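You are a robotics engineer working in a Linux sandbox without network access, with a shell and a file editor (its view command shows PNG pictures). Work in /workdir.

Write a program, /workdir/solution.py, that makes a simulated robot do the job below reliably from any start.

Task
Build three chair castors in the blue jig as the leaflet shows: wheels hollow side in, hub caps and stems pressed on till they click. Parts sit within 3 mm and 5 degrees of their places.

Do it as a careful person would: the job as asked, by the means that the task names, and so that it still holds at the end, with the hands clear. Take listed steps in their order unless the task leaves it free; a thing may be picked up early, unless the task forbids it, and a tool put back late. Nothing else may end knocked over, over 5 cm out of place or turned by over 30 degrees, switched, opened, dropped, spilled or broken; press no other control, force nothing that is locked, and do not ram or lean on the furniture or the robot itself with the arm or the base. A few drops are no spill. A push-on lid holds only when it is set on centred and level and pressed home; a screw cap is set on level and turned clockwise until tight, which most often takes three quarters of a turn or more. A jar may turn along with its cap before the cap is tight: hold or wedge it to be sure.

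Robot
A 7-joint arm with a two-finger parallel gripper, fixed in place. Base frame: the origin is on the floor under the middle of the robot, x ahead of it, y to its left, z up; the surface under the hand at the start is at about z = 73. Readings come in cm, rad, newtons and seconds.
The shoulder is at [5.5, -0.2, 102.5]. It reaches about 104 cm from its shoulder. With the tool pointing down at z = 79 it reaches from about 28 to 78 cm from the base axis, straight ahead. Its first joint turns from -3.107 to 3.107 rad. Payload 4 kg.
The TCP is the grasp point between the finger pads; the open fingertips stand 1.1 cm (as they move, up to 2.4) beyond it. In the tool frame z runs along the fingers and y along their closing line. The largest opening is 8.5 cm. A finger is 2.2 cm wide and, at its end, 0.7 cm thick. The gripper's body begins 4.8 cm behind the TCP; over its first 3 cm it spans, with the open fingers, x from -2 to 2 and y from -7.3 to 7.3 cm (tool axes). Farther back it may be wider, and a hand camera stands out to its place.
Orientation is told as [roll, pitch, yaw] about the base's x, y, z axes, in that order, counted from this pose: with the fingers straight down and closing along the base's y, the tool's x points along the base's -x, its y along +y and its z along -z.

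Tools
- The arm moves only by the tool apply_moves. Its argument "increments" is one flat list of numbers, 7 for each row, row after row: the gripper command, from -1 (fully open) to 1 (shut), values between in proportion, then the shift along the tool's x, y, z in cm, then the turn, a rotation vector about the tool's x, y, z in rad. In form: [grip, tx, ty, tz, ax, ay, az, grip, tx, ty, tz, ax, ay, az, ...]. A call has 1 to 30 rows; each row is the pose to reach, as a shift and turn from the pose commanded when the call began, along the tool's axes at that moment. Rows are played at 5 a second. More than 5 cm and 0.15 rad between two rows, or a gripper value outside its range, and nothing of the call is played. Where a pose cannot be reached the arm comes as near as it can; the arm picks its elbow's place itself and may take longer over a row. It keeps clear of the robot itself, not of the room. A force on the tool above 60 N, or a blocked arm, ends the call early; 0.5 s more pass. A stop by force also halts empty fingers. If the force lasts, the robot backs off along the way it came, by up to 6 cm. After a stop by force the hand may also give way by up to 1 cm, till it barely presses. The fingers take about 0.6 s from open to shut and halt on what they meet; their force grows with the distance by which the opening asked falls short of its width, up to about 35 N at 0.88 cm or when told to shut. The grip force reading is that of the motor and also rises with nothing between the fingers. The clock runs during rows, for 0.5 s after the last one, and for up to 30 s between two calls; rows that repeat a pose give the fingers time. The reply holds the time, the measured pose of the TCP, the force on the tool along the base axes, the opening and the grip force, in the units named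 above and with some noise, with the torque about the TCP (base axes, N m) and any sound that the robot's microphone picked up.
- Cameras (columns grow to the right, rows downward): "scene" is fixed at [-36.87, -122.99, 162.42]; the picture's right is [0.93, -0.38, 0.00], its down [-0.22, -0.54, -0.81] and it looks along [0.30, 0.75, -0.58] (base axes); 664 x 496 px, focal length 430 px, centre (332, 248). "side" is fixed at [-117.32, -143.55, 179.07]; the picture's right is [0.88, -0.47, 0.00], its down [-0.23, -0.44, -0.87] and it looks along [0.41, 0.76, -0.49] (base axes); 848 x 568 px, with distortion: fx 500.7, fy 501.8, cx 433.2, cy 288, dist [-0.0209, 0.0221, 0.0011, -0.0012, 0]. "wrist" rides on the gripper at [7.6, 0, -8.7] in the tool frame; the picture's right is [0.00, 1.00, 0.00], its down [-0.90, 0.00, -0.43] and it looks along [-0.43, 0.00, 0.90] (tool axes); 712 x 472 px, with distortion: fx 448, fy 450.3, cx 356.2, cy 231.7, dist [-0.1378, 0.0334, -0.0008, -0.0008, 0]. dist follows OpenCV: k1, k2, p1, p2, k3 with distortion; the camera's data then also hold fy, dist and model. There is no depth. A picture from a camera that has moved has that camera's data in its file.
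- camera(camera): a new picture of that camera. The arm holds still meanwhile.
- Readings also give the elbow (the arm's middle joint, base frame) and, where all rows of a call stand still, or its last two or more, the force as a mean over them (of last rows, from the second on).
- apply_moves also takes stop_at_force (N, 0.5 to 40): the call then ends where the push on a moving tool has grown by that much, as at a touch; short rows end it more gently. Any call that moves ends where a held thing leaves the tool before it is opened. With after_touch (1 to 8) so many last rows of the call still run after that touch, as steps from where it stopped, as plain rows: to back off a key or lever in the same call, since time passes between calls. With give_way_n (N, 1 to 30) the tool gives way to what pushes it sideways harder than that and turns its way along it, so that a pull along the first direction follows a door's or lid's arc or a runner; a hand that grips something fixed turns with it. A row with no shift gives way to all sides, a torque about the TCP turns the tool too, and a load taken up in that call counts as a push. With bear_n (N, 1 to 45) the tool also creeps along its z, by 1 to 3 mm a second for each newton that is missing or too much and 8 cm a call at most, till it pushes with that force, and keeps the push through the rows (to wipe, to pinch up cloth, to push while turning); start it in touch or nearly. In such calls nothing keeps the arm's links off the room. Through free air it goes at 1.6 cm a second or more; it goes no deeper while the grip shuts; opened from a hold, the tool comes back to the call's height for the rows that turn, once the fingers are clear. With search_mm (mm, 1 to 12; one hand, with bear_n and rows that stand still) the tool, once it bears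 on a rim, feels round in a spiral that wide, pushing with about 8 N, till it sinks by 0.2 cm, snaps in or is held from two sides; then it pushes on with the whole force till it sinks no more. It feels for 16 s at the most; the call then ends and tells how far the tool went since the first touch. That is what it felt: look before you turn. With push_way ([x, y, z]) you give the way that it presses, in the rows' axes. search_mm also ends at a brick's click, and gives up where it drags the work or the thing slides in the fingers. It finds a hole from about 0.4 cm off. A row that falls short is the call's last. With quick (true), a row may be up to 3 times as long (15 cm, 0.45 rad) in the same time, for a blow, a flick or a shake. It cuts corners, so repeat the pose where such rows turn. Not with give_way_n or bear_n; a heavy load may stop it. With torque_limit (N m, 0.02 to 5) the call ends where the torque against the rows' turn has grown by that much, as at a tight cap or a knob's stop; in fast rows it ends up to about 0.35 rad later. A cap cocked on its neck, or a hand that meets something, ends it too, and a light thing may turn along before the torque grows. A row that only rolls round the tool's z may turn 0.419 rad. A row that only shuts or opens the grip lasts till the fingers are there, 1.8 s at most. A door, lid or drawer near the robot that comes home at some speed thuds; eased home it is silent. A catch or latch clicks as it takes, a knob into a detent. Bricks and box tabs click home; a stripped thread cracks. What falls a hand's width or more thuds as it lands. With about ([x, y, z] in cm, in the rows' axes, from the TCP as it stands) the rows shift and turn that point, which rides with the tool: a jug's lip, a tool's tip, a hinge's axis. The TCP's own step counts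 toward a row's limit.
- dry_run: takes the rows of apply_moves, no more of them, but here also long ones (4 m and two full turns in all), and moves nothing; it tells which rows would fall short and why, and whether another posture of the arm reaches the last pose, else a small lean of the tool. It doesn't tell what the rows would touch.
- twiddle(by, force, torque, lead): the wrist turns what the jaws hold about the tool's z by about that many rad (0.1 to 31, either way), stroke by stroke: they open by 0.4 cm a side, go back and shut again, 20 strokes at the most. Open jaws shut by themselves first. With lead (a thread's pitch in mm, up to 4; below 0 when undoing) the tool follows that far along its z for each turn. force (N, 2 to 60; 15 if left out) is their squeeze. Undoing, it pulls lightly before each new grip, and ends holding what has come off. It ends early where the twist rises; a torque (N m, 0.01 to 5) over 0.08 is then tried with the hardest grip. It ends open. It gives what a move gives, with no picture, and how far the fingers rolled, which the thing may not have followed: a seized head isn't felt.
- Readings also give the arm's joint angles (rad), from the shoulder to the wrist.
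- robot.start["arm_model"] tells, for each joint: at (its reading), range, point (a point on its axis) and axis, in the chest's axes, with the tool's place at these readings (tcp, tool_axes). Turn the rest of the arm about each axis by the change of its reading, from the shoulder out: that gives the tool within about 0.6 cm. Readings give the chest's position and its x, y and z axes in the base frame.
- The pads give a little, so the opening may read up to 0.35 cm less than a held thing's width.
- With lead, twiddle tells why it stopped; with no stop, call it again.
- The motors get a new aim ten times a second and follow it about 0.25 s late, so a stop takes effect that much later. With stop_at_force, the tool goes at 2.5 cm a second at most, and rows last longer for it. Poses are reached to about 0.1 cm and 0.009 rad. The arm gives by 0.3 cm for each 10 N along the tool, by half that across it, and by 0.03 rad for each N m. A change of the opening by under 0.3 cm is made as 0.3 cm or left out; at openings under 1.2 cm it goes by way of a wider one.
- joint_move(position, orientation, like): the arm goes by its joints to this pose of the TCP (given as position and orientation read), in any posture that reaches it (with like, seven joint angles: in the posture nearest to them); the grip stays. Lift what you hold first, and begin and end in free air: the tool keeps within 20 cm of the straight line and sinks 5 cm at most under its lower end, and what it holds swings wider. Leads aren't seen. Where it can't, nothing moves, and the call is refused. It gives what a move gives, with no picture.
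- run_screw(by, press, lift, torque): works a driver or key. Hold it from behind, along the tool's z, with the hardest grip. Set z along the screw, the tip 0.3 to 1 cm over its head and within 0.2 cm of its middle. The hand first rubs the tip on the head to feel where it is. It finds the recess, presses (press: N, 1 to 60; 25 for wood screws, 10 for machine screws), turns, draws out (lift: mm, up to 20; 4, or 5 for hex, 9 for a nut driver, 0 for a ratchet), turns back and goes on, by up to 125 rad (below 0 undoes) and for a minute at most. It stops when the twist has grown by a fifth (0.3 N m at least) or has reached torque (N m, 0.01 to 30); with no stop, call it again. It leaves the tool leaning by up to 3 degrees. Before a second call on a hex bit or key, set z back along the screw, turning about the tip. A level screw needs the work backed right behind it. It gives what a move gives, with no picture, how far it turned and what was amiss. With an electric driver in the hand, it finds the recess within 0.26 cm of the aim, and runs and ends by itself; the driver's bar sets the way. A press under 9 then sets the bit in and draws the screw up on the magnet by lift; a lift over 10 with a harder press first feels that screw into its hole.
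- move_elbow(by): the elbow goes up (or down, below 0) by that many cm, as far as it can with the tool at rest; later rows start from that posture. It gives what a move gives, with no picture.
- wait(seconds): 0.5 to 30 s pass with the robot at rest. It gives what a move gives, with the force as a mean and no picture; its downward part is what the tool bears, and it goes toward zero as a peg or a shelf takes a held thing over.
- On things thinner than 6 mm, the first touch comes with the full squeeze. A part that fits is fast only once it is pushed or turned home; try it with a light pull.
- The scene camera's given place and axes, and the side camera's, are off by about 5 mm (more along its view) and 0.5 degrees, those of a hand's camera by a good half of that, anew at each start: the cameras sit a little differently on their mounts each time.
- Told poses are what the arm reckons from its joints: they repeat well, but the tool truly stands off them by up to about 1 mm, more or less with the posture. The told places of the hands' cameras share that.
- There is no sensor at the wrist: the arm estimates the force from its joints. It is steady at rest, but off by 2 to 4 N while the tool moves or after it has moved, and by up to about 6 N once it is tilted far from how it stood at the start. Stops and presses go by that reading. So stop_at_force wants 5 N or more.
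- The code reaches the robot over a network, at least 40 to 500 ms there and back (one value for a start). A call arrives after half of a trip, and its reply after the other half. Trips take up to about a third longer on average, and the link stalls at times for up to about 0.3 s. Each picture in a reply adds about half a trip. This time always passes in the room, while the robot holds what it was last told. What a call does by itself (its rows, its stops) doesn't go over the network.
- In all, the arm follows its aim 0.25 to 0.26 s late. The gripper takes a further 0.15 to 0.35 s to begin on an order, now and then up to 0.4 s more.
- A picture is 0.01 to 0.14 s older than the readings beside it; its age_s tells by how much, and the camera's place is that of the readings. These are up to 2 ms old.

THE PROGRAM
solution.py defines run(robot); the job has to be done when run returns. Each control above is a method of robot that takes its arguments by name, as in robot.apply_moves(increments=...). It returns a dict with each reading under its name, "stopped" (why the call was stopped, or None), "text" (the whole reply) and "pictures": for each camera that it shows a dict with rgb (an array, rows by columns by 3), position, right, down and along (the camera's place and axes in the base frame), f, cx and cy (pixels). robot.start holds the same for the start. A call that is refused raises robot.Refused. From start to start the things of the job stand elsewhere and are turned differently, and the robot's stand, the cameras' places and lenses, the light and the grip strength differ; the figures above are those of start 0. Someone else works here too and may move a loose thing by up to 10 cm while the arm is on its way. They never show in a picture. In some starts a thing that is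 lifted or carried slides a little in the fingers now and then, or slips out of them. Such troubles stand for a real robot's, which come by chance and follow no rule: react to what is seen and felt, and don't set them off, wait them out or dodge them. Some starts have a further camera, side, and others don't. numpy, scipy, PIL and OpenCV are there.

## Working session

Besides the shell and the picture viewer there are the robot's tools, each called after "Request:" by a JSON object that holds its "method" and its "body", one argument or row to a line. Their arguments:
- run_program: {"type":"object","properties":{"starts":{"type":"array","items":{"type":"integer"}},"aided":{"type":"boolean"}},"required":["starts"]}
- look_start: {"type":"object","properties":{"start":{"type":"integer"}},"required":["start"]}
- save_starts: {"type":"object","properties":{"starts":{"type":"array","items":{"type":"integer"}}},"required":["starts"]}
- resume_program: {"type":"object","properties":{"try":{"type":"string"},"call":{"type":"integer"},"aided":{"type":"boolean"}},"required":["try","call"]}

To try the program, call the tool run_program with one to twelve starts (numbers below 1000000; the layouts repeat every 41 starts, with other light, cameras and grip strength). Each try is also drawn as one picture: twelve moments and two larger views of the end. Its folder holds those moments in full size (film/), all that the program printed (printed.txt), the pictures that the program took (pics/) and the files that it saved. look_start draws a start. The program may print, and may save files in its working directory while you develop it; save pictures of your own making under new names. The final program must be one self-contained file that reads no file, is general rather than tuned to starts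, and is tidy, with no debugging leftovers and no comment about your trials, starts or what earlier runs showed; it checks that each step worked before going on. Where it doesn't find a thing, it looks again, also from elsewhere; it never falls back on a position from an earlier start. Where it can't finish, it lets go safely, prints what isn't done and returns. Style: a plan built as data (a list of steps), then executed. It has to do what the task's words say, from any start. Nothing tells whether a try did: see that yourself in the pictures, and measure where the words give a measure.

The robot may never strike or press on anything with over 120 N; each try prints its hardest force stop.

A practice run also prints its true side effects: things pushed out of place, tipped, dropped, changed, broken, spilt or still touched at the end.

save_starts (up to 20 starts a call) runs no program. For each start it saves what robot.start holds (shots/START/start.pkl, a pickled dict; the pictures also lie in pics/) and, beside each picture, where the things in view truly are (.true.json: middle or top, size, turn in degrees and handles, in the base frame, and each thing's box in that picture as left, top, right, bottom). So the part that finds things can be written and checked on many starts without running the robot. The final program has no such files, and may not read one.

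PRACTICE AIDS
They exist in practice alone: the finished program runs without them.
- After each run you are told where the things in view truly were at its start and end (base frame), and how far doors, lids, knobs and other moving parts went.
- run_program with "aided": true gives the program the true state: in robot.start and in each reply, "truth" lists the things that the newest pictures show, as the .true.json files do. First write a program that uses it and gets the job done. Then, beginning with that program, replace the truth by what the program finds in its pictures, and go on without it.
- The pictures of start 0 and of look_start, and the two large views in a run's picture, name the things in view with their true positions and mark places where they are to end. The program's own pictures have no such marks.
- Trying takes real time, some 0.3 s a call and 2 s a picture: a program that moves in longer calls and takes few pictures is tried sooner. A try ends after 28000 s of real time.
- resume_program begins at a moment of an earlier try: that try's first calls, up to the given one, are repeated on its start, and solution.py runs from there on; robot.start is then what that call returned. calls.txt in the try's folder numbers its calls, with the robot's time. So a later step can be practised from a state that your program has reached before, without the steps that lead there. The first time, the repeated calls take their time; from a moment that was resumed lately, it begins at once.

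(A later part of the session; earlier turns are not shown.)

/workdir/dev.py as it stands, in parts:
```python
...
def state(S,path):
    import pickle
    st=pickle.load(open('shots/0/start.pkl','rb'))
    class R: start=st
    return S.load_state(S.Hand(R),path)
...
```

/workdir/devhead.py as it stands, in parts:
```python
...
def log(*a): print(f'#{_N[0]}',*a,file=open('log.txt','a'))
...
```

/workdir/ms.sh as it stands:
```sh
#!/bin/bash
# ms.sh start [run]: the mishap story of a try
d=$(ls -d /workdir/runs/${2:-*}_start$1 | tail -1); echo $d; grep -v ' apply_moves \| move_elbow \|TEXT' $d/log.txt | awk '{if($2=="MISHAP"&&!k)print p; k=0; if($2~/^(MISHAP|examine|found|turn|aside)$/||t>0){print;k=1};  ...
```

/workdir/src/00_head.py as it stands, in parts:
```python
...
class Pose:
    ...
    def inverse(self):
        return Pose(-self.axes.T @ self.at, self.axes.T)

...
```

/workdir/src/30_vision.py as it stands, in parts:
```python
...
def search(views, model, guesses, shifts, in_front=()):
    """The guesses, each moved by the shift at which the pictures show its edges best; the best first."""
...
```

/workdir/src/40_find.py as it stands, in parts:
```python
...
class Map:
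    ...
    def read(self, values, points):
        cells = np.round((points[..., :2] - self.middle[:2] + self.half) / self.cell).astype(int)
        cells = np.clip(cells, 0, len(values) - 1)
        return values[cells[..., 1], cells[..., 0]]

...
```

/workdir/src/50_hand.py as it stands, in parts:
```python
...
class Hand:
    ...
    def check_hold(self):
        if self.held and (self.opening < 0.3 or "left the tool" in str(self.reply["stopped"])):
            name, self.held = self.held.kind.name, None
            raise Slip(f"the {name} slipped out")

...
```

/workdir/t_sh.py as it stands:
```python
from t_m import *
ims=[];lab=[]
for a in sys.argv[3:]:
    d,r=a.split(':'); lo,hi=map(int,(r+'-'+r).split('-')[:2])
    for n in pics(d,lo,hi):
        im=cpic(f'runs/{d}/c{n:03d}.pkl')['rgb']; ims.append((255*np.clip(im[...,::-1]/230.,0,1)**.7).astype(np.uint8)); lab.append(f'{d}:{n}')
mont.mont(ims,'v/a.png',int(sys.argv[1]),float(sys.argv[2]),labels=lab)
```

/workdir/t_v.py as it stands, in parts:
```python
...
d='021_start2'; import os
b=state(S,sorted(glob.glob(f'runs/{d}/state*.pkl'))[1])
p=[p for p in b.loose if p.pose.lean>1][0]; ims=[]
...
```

Request:
{"method": "run_program", "body": {
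  "starts": [9,10,13,15]
}}

```text
start 9: the program ran to its end; ended at 962 s after 467 calls; force stops 0; side effects: none; picture: runs/022_start9/film.png
truly, at the start (base frame, cm): 
truly, at the end (base frame, cm): axle pin middle [20.9, -47.7, 76.7], turned 10.0 degrees; castor wheel middle [31.5, -32.2, 76.3], turned 85.0 degrees; castor wheel middle [26.9, -41.7, 78.0], turned -99.0 degrees; castor body middle [19.7, -47.0, 76.6], turned -135.0 degrees; axle pin middle [26.9, -41.7, 76.7], turned -149.0 degrees; castor wheel middle [20.9, -47.8, 75.1], turned -136.0 degrees; castor wheel middle [20.9, -47.7, 78.0], turned -110.0 degrees; castor body middle [25.7, -41.0, 76.6], turned -135.0 degrees; axle pin middle [32.9, -35.7, 76.7], turned 63.0 degrees; castor wheel middle [26.9, -41.7, 75.1], turned -165.0 degrees; castor wheel middle [26.4, -49.8, 74.6], turned -136.0 degrees; castor body middle [12.8, -62.2, 74.0], turned -127.0 degrees; hub cap middle [26.9, -41.7, 79.5], turned -73.0 degrees; castor stem middle [18.9, -39.8, 73.8], turned 112.0 degrees; hub cap middle [20.9, -47.7, 79.5], turned 68.0 degrees; castor stem middle [21.6, -39.1, 76.6], turned -135.0 degrees
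At the axle of castor 3: forced slip.
At the lower wheel of castor 3: forced slip.
At the lower wheel of castor 3: the fingers met something on the way down.
At the lower wheel of castor 3: the fingers met something on the way down.
At the lower wheel of castor 3: the fingers met something on the way down.
At the lower wheel of castor 3: the fingers met something on the way down.
At the lower wheel of castor 3: the fingers met something on the way down.
At the lower wheel of castor 3: the fingers met something on the way down.
At the lower wheel of castor 3: the fingers met something on the way down.
At the upper wheel of castor 1: forced slip.
At the hub cap of castor 2: forced slip.
At the stem of castor 2: forced slip.
Not done: lower wheel of castor 3, body of castor 3, upper wheel of castor 3, hub cap of castor 3, stem of castor 3.
cpu 103

start 10: the program ran to its end; ended at 1583 s after 766 calls; force stops 0; side effects: none; picture: runs/022_start10/film.png
truly, at the start (base frame, cm): 
truly, at the end (base frame, cm): 
At the axle of castor 3: forced slip.
At the axle of castor 3: the fingers met something on the way down.
At the lower wheel of castor 2: forced slip.
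At the lower wheel of castor 3: the lower wheel slipped out.
At the body of castor 1: the body is not where it was seen.
At the body of castor 1: forced slip.
One body cannot be found.
At the body of castor 1: the body does not drop into its cradle.
At the body of castor 1: the fingers met something on the way down.
At the body of castor 1: the body does not go on.
At the body of castor 1: the body does not go on.
At the body of castor 1: the body does not go on.
At the body of castor 1: the body does not go on.
At the upper wheel of castor 2: forced slip.
Not done: body of castor 1, body of castor 3, upper wheel of castor 1, upper wheel of castor 3, hub cap of castor 1, hub cap of castor 3, stem of castor 1, stem of castor 3.
cpu 158

start 13: the program ran to its end; ended at 832 s after 357 calls; force stops 0; side effects: none; picture: runs/022_start13/film.png
truly, at the start (base frame, cm): 
truly, at the end (base frame, cm): 
At the axle of castor 1: forced slip.
At the axle of castor 1: the fingers met something on the way down.
At the axle of castor 1: the fingers met something on the way down.
At the lower wheel of castor 3: forced slip.
At the body of castor 3: forced slip.
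At the body of castor 3: a free place is out of reach.
At the body of castor 3: a free place is out of reach.
At the body of castor 3: a free place is out of reach.
At the body of castor 3: a free place is out of reach.
Stopping: the hand cannot be freed.
Not done: body of castor 3, upper wheel of castor 1, upper wheel of castor 2, upper wheel of castor 3, hub cap of castor 1, hub cap of castor 2, hub cap of castor 3, stem of castor 1, stem of castor 2, stem of castor 3.
cpu 89

start 15: the program ran to its end; ended at 1274 s after 513 calls; force stops 0; side effects: none; picture: runs/022_start15/film.png
truly, at the start (base frame, cm): 
truly, at the end (base frame, cm): 
At the axle of castor 1: forced slip.
At the lower wheel of castor 2: forced slip.
At the body of castor 1: forced slip.
At the body of castor 1: the fingers met something on the way down.
At the body of castor 1: the fingers met something on the way down.
At the body of castor 1: the fingers met something on the way down.
At the body of castor 1: the fingers met something on the way down.
At the body of castor 1: the fingers met something on the way down.
At the body of castor 1: the fingers met something on the way down.
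At the body of castor 1: the fingers met something on the way down.
At the hub cap of castor 2: forced slip.
Not done: body of castor 1, upper wheel of castor 1, hub cap of castor 1, stem of castor 1.
cpu 143
```

```bash
cd /workdir && sed -i 's/(MISHAP|examine|found|turn|aside)/(MISHAP|found|turn|aside|forced)/' ms.sh && ./ms.sh 9 | head -24; ./ms.sh 15 | sed -n '1,30p'; ./ms.sh 13
```

```text
/workdir/runs/022_start9
#61 forced slip ('axle', 2) [.707 8.271 8.144]
#61 MISHAP forced slip
#76 found [-1.294 2.418 .95 ] (([-1.273, 2.233, 1.234]), 101, (1.01)) [.782 .78 .776 .77 .507 .503]
#76 turn .8 0
#81 down [-.014 .032 .004] .78 1.0 [-.095 .042 .09 ]
#82 shut .75 [ .091 -.055 .113]
#82 aside [ 9.856 12.898 1.833] 11 90
#101 found [10.507 9.946 .249] (([10.553, 9.976, .042]), 98, (.02)) [.765 .76 .752 .624 .555 .529]
#101 turn .8 45
#105 down [-.066 -.093 -.008] .63 1.0 [-.146 .001 .009]
#106 shut .8 [ .005 -.12 .063]
#106 aside [14.372 9.338 3.332] 53 0
#127 found [14.881 11.231 -1.245] (([14.92 , 11.241, -.93 ]), 0, (.02)) [.739 .551 .515 .467 .466 .462]
#171 forced slip ('lower wheel', 2) [.368 8.384 9.284]
#171 MISHAP forced slip
#186 found [-3.442 9.853 2.436] (([-3.443, 9.988, 2.124]), 31, (1.2)) [.7 .7 .697 .69 .489 .476]
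#186 turn 5.5 0
#190 MISHAP the fingers met something on the way down
#206 found [-3.498 9.827 2.447] (([-3.456, 9.996, 2.143]), 31, (1.21)) [.746 .746 .743 .741 .738 .735]
#206 turn 5.5 0
#209 MISHAP the fingers met something on the way down
#224 found [-3.513 9.815 2.448] (([-3.458, 9.982, 2.147]), 31, (1.21)) [.744 .742 .741 .74 .74 .739]
#224 turn 5.5 0
/workdir/runs/022_start15
#34 forced slip ('axle', 0) [ .026 -8.526 9.463]
#34 MISHAP forced slip
#48 found [ .035 -6.005 -.058] (([ .065, -6.05 , .285]), 0, (1.23)) [.842 .835 .769 .765 .765 .76 ]
#108 forced slip ('lower wheel', 1) [.028 .004 9.123]
#108 MISHAP forced slip
#127 found [-3.454 4.297 2.972] (([-3.79 , 4.156, 2.598]), 44, (1.32)) [.838 .836 .834 .827 .706 .706]
#127 turn 5.5 0
#132 down [ .02 -.02 -.016] .69 1.0 [-.043 -.024 .08 ]
#133 shut 5.49 [ .004 -.061 .091]
#133 aside [ .444 -20.221 .888] 44 0
#153 found [ -.01 -20.953 .061] (([ -.068, -21.001, -.295]), 1, (.01)) [.87 .869 .867 .867 .865 .865]
#191 forced slip ('body', 0) [ .086 -8.476 9.153]
#191 MISHAP forced slip
#207 found [ .939 -4.686 1.546] (([ 1.455, -4.778, 1.652]), 30, (1.19)) [.759 .756 .595 .584]
#207 turn 4.8 22
#211 MISHAP the fingers met something on the way down
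#227 found [ 1.729 -4.475 .118] (([ 1.413, -4.765, 1.647]), 150, (.08)) [.649 .613 .413 .344]
#227 turn 4.8 39
#231 MISHAP the fingers met something on the way down
#248 found [ .796 -4.704 1.534] (([ 1.192, -4.802, 1.745]), 31, (1.26)) [.7 .7 .616 .609]
#248 turn 4.8 38
#252 MISHAP the fingers met something on the way down
#268 found [ 1.56 -4.513 -.008] (([ .777, -4.56 , .82 ]), 25, (.25)) [.373 .338 .337 .314]
#275 found [-.63 -5.305 2.318] (([ 1.204, -4.801, 1.697]), 31, (1.2)) [.708 .705 .576 .562]
#275 turn 4.8 24
#279 MISHAP the fingers met something on the way down
#295 found [ 1.525 -4.528 -.041] (([ 1.176, -4.854, 1.353]), 156, (.16)) [.426 .398 .394 .393]
#302 found [-.537 -5.36 2.394] (([ 1.21 , -4.806, 1.672]), 31, (1.18)) [.756 .756 .754 .636]
#302 turn 4.8 24
/workdir/runs/022_start13
#35 forced slip ('axle', 0) [ -1.683 -10.083 12.778]
#35 MISHAP forced slip
#51 found [ 4.63 -2.649 .592] (([ 4.673, -2.627, .439]), 90, (.44)) [.81 .808 .805 .803 .48 .471]
#51 turn .8 0
#54 MISHAP the fingers met something on the way down
#68 found [ 4.68 -2.635 .593] (([ 4.664, -2.596, .425]), 90, (.43)) [.775 .771 .771 .771 .628 .481]
#68 turn .8 0
#70 MISHAP the fingers met something on the way down
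#83 found [ 4.698 -2.657 .571] (([ 4.675, -2.616, .423]), 90, (.42)) [.801 .799 .797 .795 .575 .53 ]
#83 turn .8 0
#86 down [-.002 -.012 .034] .69 1.0 [ .092 -.035 .362]
#87 shut .76 [-.053 .08 .353]
#87 aside [-9.696 14.504 1.996] 0 90
#105 found [-10.519 11.636 .179] (([-10.371, 11.947, .01 ]), 78, (-.01)) [.749 .745 .743 .736 .731 .457]
#136 turn .8 45
#140 down [.165 .098 .1 ] .8 1.0 [ .021 -.079 .165]
#141 shut .81 [-.082 .069 .205]
#141 aside [10.074 16.174 1.507] 33 90
#160 found [10.435 18.35 .312] (([10.484, 18.273, .033]), 99, (-.02)) [.744 .74 .74 .738 .736 .736]
#160 turn .8 45
#164 down [.138 .105 .054] .77 .59 [ .116 .088 -.044]
#165 shut .81 [-.091 .011 -.058]
#165 aside [10.175 16.551 3.315] 54 0
#186 found [10.756 18.366 -1.225] (([10.776, 18.361, -.891]), 0, (.05)) [.751 .52 .506 .489 .475 .475]
#235 forced slip ('lower wheel', 2) [ 1.39 10.457 9.108]
#235 MISHAP forced slip
#250 found [ 2.128 11.923 1.303] (([ 2.176, 11.938, .918]), 1, (1.22)) [.869 .869 .868 .866 .865 .862]
#301 forced slip ('body', 2) [-.168 -6.124 9.628]
#301 MISHAP forced slip
#315 found [-7.052 -2.543 .326] None [.357 .347 .312 .305]
#323 found [ .605 -21.123 .135] (([ 1.768, -21.867, -.166]), 180, (-.02)) [.76 .758 .757 .756]
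#323 turn 4.8 0
#326 down [ .01 -.044 .067] .82 .9 [ .107 -.06 .032]
#327 shut 4.59 [-.075 .064 -.034]
#327 aside [12.092 2.753 1.164] 0 180
#344 found [12.13 4.267 .153] (([12.349, 2.974, -.164]), 180, (-.02)) [.761 .758 .757 .754]
#344 turn 4.8 45
#349 down [ .032 -.057 .022] .65 1.0 [ .11 -.096 -.007]
#350 shut 5.4 [-.012 -.101 -.027]
#350 cheapest a free place inf
#350 MISHAP a free place is out of reach
#351 cheapest a free place inf
#351 MISHAP a free place is out of reach
#352 cheapest a free place inf
#352 MISHAP a free place is out of reach
#353 cheapest a free place inf
#353 MISHAP a free place is out of reach
```

```bash
cd /workdir && python t_sh.py 3 0.72 022_start9:180-186 022_start15:201-207 022_start13:46-51; grep -E '^#(189|190) app|#186 cheap' runs/022_start9/log.txt | cut -c1-150;  grep -E '^#(210|211) app|#207 cheap' runs/022_start15/log.txt | cut -c1-150; grep -E '^#(53|54) app|#51 cheap' runs/022_start13/log.txt | cut -c1-150
```

```text
#186 cheapest the fallen lower wheel 16.95
#189 apply_moves t=418.7 {} p=[31.49, -32.11, 84.69] o=[0.002, -0.003, -2.526] f=[0.3, 3.7, -1.4] w=6.47 g=0.0 q=[-1.3, 0.6, -0.6, 1.9, 0.5, 0.8, 1.1]
#190 apply_moves t=421.2 {'stop_at_force': 7.0} p=[31.47, -32.12, 81.37] o=[0.007, 0.002, -2.52] f=[-0.2, 1.9, 1.0] w=6.53 g=0.5 q=[-1.3, 0.6, -0.5, 1
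#207 cheapest the fallen body 40.0
#210 apply_moves t=526.7 {} p=[49.74, -19.78, 85.02] o=[0.375, 0.003, -2.74] f=[-1.1, 1.4, -0.9] w=5.8 g=0.0 q=[-0.4, 0.5, -0.2, 2.0, 0.8, 0.6, -0.1] 
#211 apply_moves t=530.0 {'stop_at_force': 7.0} p=[49.73, -19.79, 79.67] o=[0.38, -0.002, -2.733] f=[0.3, 0.5, 2.0] w=5.8 g=0.0 q=[-0.3, 0.7, -0.1, 2.
#51 cheapest the fallen axle 24.11
#53 apply_moves t=119.3 {} p=[30.58, -54.52, 85.42] o=[0.005, 0.0, 1.979] f=[0.0, -0.8, 0.2] w=1.76 g=0.1 q=[-1.0, 0.8, 0.2, 1.2, -0.2, 1.1, 0.1]  
#54 apply_moves t=124.3 {'stop_at_force': 7.0} p=[30.57, -54.36, 76.6] o=[-0.004, -0.002, 1.99] f=[-0.2, 0.7, 2.6] w=1.76 g=0.1 q=[-1.1, 1.0, 0.2, 1.3
```

View /workdir/v/a.png

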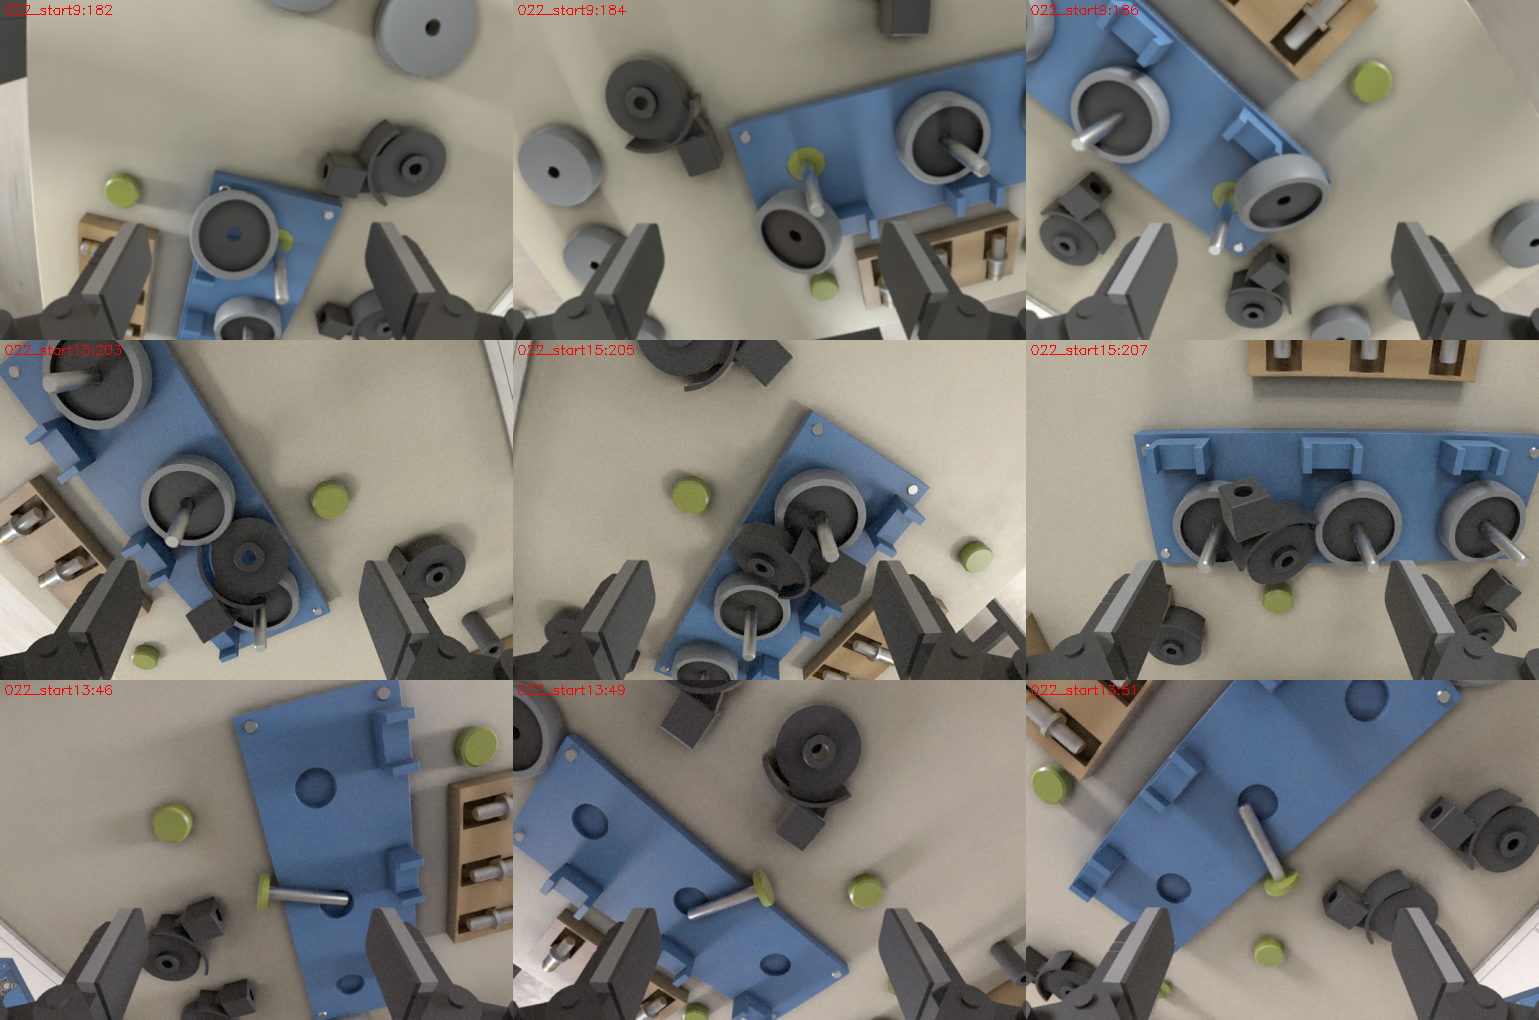

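```bash
cd /workdir && ./ms.sh 10 | sed -n '12,60p'
```

```text
#133 found [ 12.058 -11.081 -1.338] (([ 12.082, -11.076, -.963]), 0, (-.02)) [.875 .599 .58 .514 .472 .463]
#164 forced slip ('lower wheel', 1) [-.606 4.771 9.043]
#164 MISHAP forced slip
#183 found [ 6.496 .506 -.096] (([ 7.068, .292, -.382]), 179, (-.1)) [.819 .816 .814 .806 .806 .804]
#200 turn 5.5 15
#203 down [.07 .004 .066] .85 .86 [ .08 -.01 -.045]
#204 shut 5.31 [ .007 -.004 -.112]
#204 aside [ 8.024 19.274 1.04 ] 15 180
#222 found [ 8.189 19.091 -.004] (([ 8.104, 19.081, -.401]), 179, (-.11)) [.825 .818 .816 .813 .812 .812]
#222 turn 5.5 45
#226 down [.013 .036 .073] .83 1.0 [ .014 .076 -.099]
#227 shut 5.47 [ .093 .018 -.147]
#227 aside [ 8.026 17.679 2.308] 50 85
#248 found [ 8.455 19.354 2.545] (([ 8.021, 19.339, 1.634]), 90, (.11)) [.708 .707 .707 .706 .502 .502]
#248 turn 5.5 30
#253 down [-.034 -.067 -.068] .82 1.0 [ .003 -.051 -.031]
#254 shut 5.47 [-.006 -.046 .046]
#254 aside [ 11.985 -13.99 .766] 55 5
#255 MISHAP the lower wheel slipped out
#270 found [ 7.506 12.976 .011] (([ 7.872, 12.707, -.332]), 0, (-.02)) [.906 .905 .902 .901 .901 .9 ]
#287 above body of castor 1 4.8 0 []
#287 MISHAP the body is not where it was seen
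#296 forced slip ('body', 0) [-.311 -8.609 9.013]
#296 MISHAP forced slip
#317 found [-3.381 -5.198 1.726] None [.381 .366 .36 .352]
#325 found [-6.783 -3.31 3.314] (([-8.832, -2.501, 3.528]), 61, (1.44)) [.335 .312 .306 .305]
#385 found [-3.58 -4.963 2.353] None [.331 .33 .319 .317]
#417 found [23.528 5.411 3.767] (([23.596, 7.542, 3.129]), 99, (1.17)) [.388 .373 .372 .36 ]
#452 block 1.93 [ 1.1 -.4 -.2]
#453 MISHAP the body does not drop into its cradle
#468 found [ 2.617 -4.892 1.536] (([ 2.257, -5.343, 1.94 ]), 22, (1.29)) [.624 .623 .623 .622]
#468 cheapest the body 2.7
#472 MISHAP the fingers met something on the way down
#489 found [ .282 -6.265 1.502] (([ 2.261, -5.295, 1.893]), 21, (1.31)) [.685 .683 .554 .552]
#524 enter 13 True [-.004 -.091 .257] [-.3 -1.1 -.8]
#525 MISHAP the body does not go on
#526 aside [ 12.02 -11.036 2.72 ] 2 0
#545 found [ 10.21 -10.748 .18 ] (([ 11.555, -11.14 , -.184]), 0, (-.03)) [.809 .809 .807 .655]
#581 enter 13 True [ .093 -.131 .232] [-1.5 -1.8 1.1]
#582 MISHAP the body does not go on
#583 aside [ 11.731 -14.864 1.598] 9 0
#601 found [ 10.776 -14.128 .014] (([ 11.978, -14.777, -.19 ]), 0, (-.04)) [.791 .789 .788 .614]
#636 enter 13 True [-.001 -.077 .215] [-.1 -1.8 -.4]
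#637 MISHAP the body does not go on
#638 aside [ 11.681 -14.838 1.596] 9 0
#656 found [ 10.715 -14.457 -.008] (([ 11.955, -15.028, -.178]), 0, (-.04)) [.788 .786 .587 .583]
#691 enter 13 True [ .003 -.084 .226] [-1.1 -.8 -1.4]
#692 MISHAP the body does not go on
#693 aside [ 11.759 -14.876 1.519] 9 0
```

```bash
cd /workdir && python t_sh.py 3 0.72 022_start10:287 022_start10:312-317 022_start10:463-468 022_start10:492-500; grep -E '^#(49[0-9]|50[0-2]) ' runs/022_start10/log.txt | grep -v 'apply_m\|TEXT' | cut -c1-190 | sed -E 's/ +/ /g'
```

```text
#490 move_elbow t=1080.7 {'by': 6.663372123778231} p=[52.04, -30.86, 84.17] o=[-0.003, -0.002, -0.003] f=[-2.2, -2.5, -1.0] w=8.51 g=0.0 q=[-0.4, 0.8, 0.3, 1.4, -0.2, 1.0, -2.4] {'out of re
#493 down [-0.021 0.02 -0.046] 0.53 0.6 [-0.024 -0.055 -0.047]
#494 shut 1.73 [-0.04 -0.046 -0.02 ]
#494 cheapest the seat 0.01
#496 held [ 0.019 0.01 -0.035] [ 0. -0.002 0.02 ] 0.56 | [ 0.073 0.018 -0.182] [-0.003 0.033 0.02 ] 0.74 |
#496 jig [-0.008 -0.027 0.039] 0.86 0.44
#497 enter 0 True [ 0.079 -0.064 0.237] [ 0.8 -0.2 1.1]
#499 held [-0.002 0.002 0.003] [ 0. -0. 0.001] 0.74 | [-0.005 0.002 0.011] [-0. -0.001 0.001] 0.76 |
#499 jig [-0.021 0.007 0.016] 0.86 0.45
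#500 enter 1 True [-0.054 0.011 0.267] [-0.5 -2.1 -1.5]
#502 enter 2 True [-0.084 -0.039 0.247] [-1. -1.8 -0.5]
```

View /workdir/v/a.png

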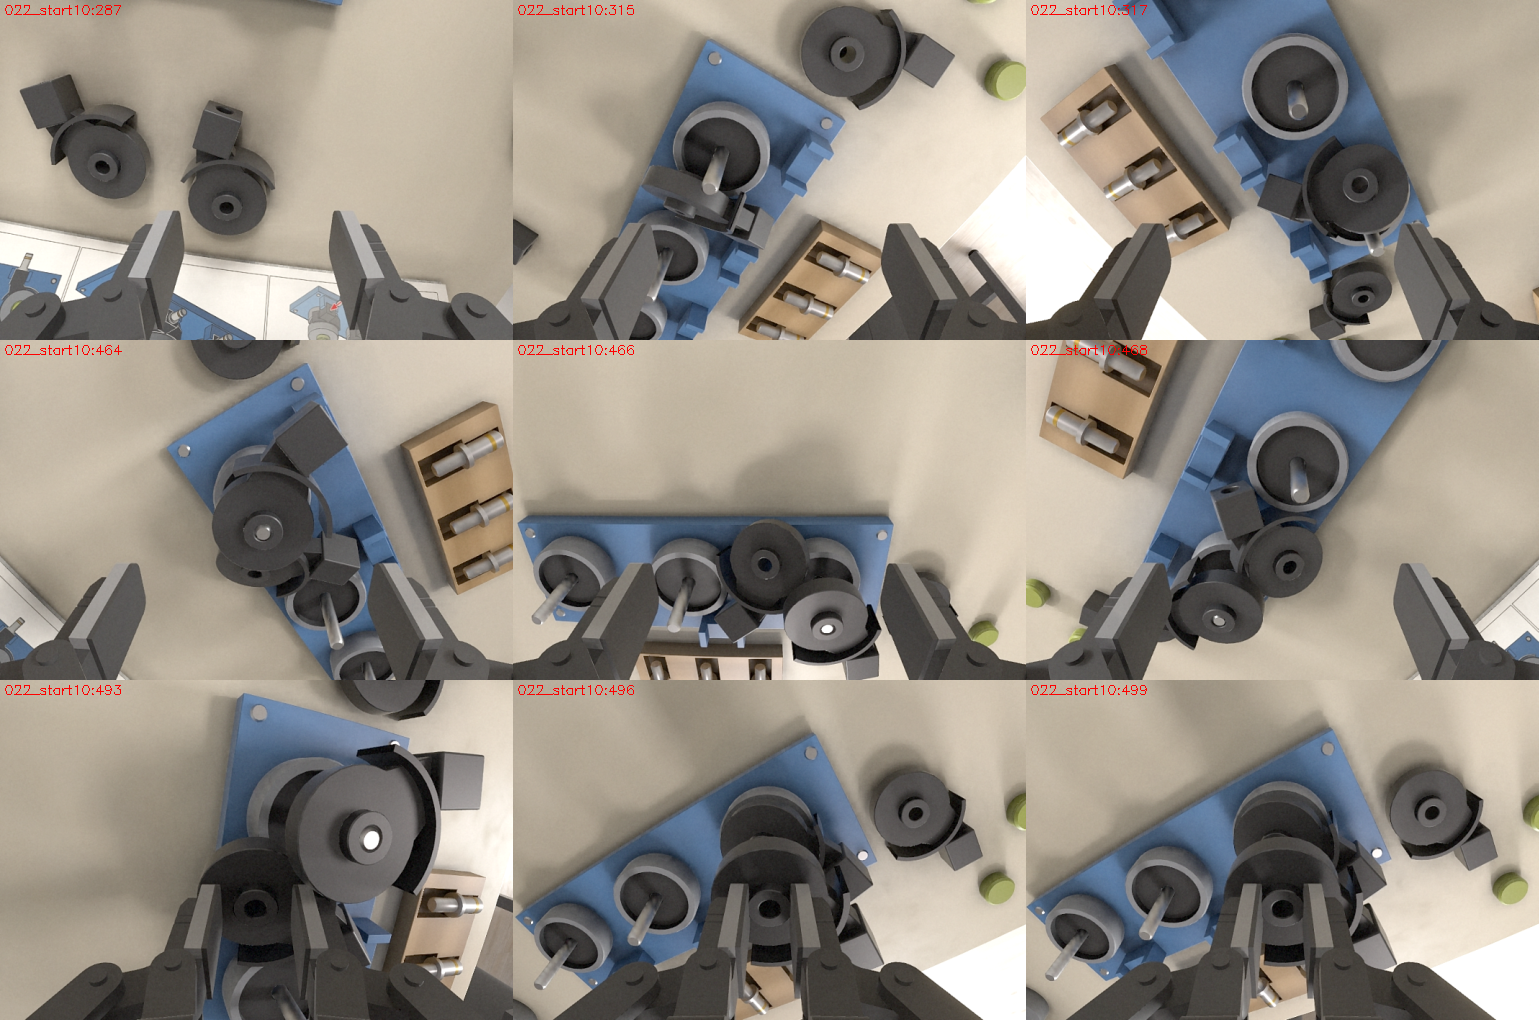

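```bash
cd /workdir && cat > t_sl.py <<'E'
from t_m import *
for f in sorted(glob.glob('runs/*/log.txt')):
    d=f.split('/')[1]; L=open(f).read().splitlines(); sts=sorted(glob.glob(f'runs/{d}/state*.pkl'))
    for i,l in enumerate(L):
        if 'apply_moves' in l and 'held thing' in l.replace('the held thin','held thing') or ('apply_moves' in l and i+1<len(L) and 'left the tool' in L[i+1] and 'TEXT' in L[i+1]):
            try: b=state(S,sts[0])
            except Exception: continue
            P=lambda l:b.jig.inverse()(np.array(eval(re.search(r' p=(\[.*?\])',l).group(1)))).round(1); T=lambda l:float(re.search(r' t=([\d.]+)',l).group(1))
            j=max(k for k in range(i) if ' shut ' in L[k]); g=[x for x in L[:j] if 'apply_moves' in x][-1]
            print(d,l.split()[0],'w',L[j].split()[2],'from',P(g),'at',P(l),'after',round(T(l)-T(g),1),'s')
E
python t_sl.py
```

```text
014_start1 #200 w 5.44 from [-11.8  28.7   1.3] at [-7.  20.5  9.3] after 2.2 s
014_start1 #263 w 2.41 from [17.1 -6.6  1.5] at [10.5 -0.4  9.6] after 3.4 s
014_start3 #53 w 0.81 from [ 11.4 -16.8   4.7] at [ 3.2  1.  12.5] after 3.7 s
017_start3 #29 w 0.81 from [ 6.6 -7.9  4.6] at [ 6.7 -7.9 12.1] after 1.3 s
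017_start3 #154 w 4.65 from [14.5  1.9  1.6] at [13.2  2.4  9.6] after 1.6 s
017_start6 #42 w 0.8 from [-13.6  10.7   4.7] at [ 0.4  0.1 12.6] after 3.7 s
017_start6 #162 w 4.64 from [14.2  0.3  1.6] at [10.6  2.3  9.6] after 1.9 s
022_start10 #255 w 5.47 from [ 8.  20.   2.7] at [ 8.  20.   9.1] after 1.5 s
```

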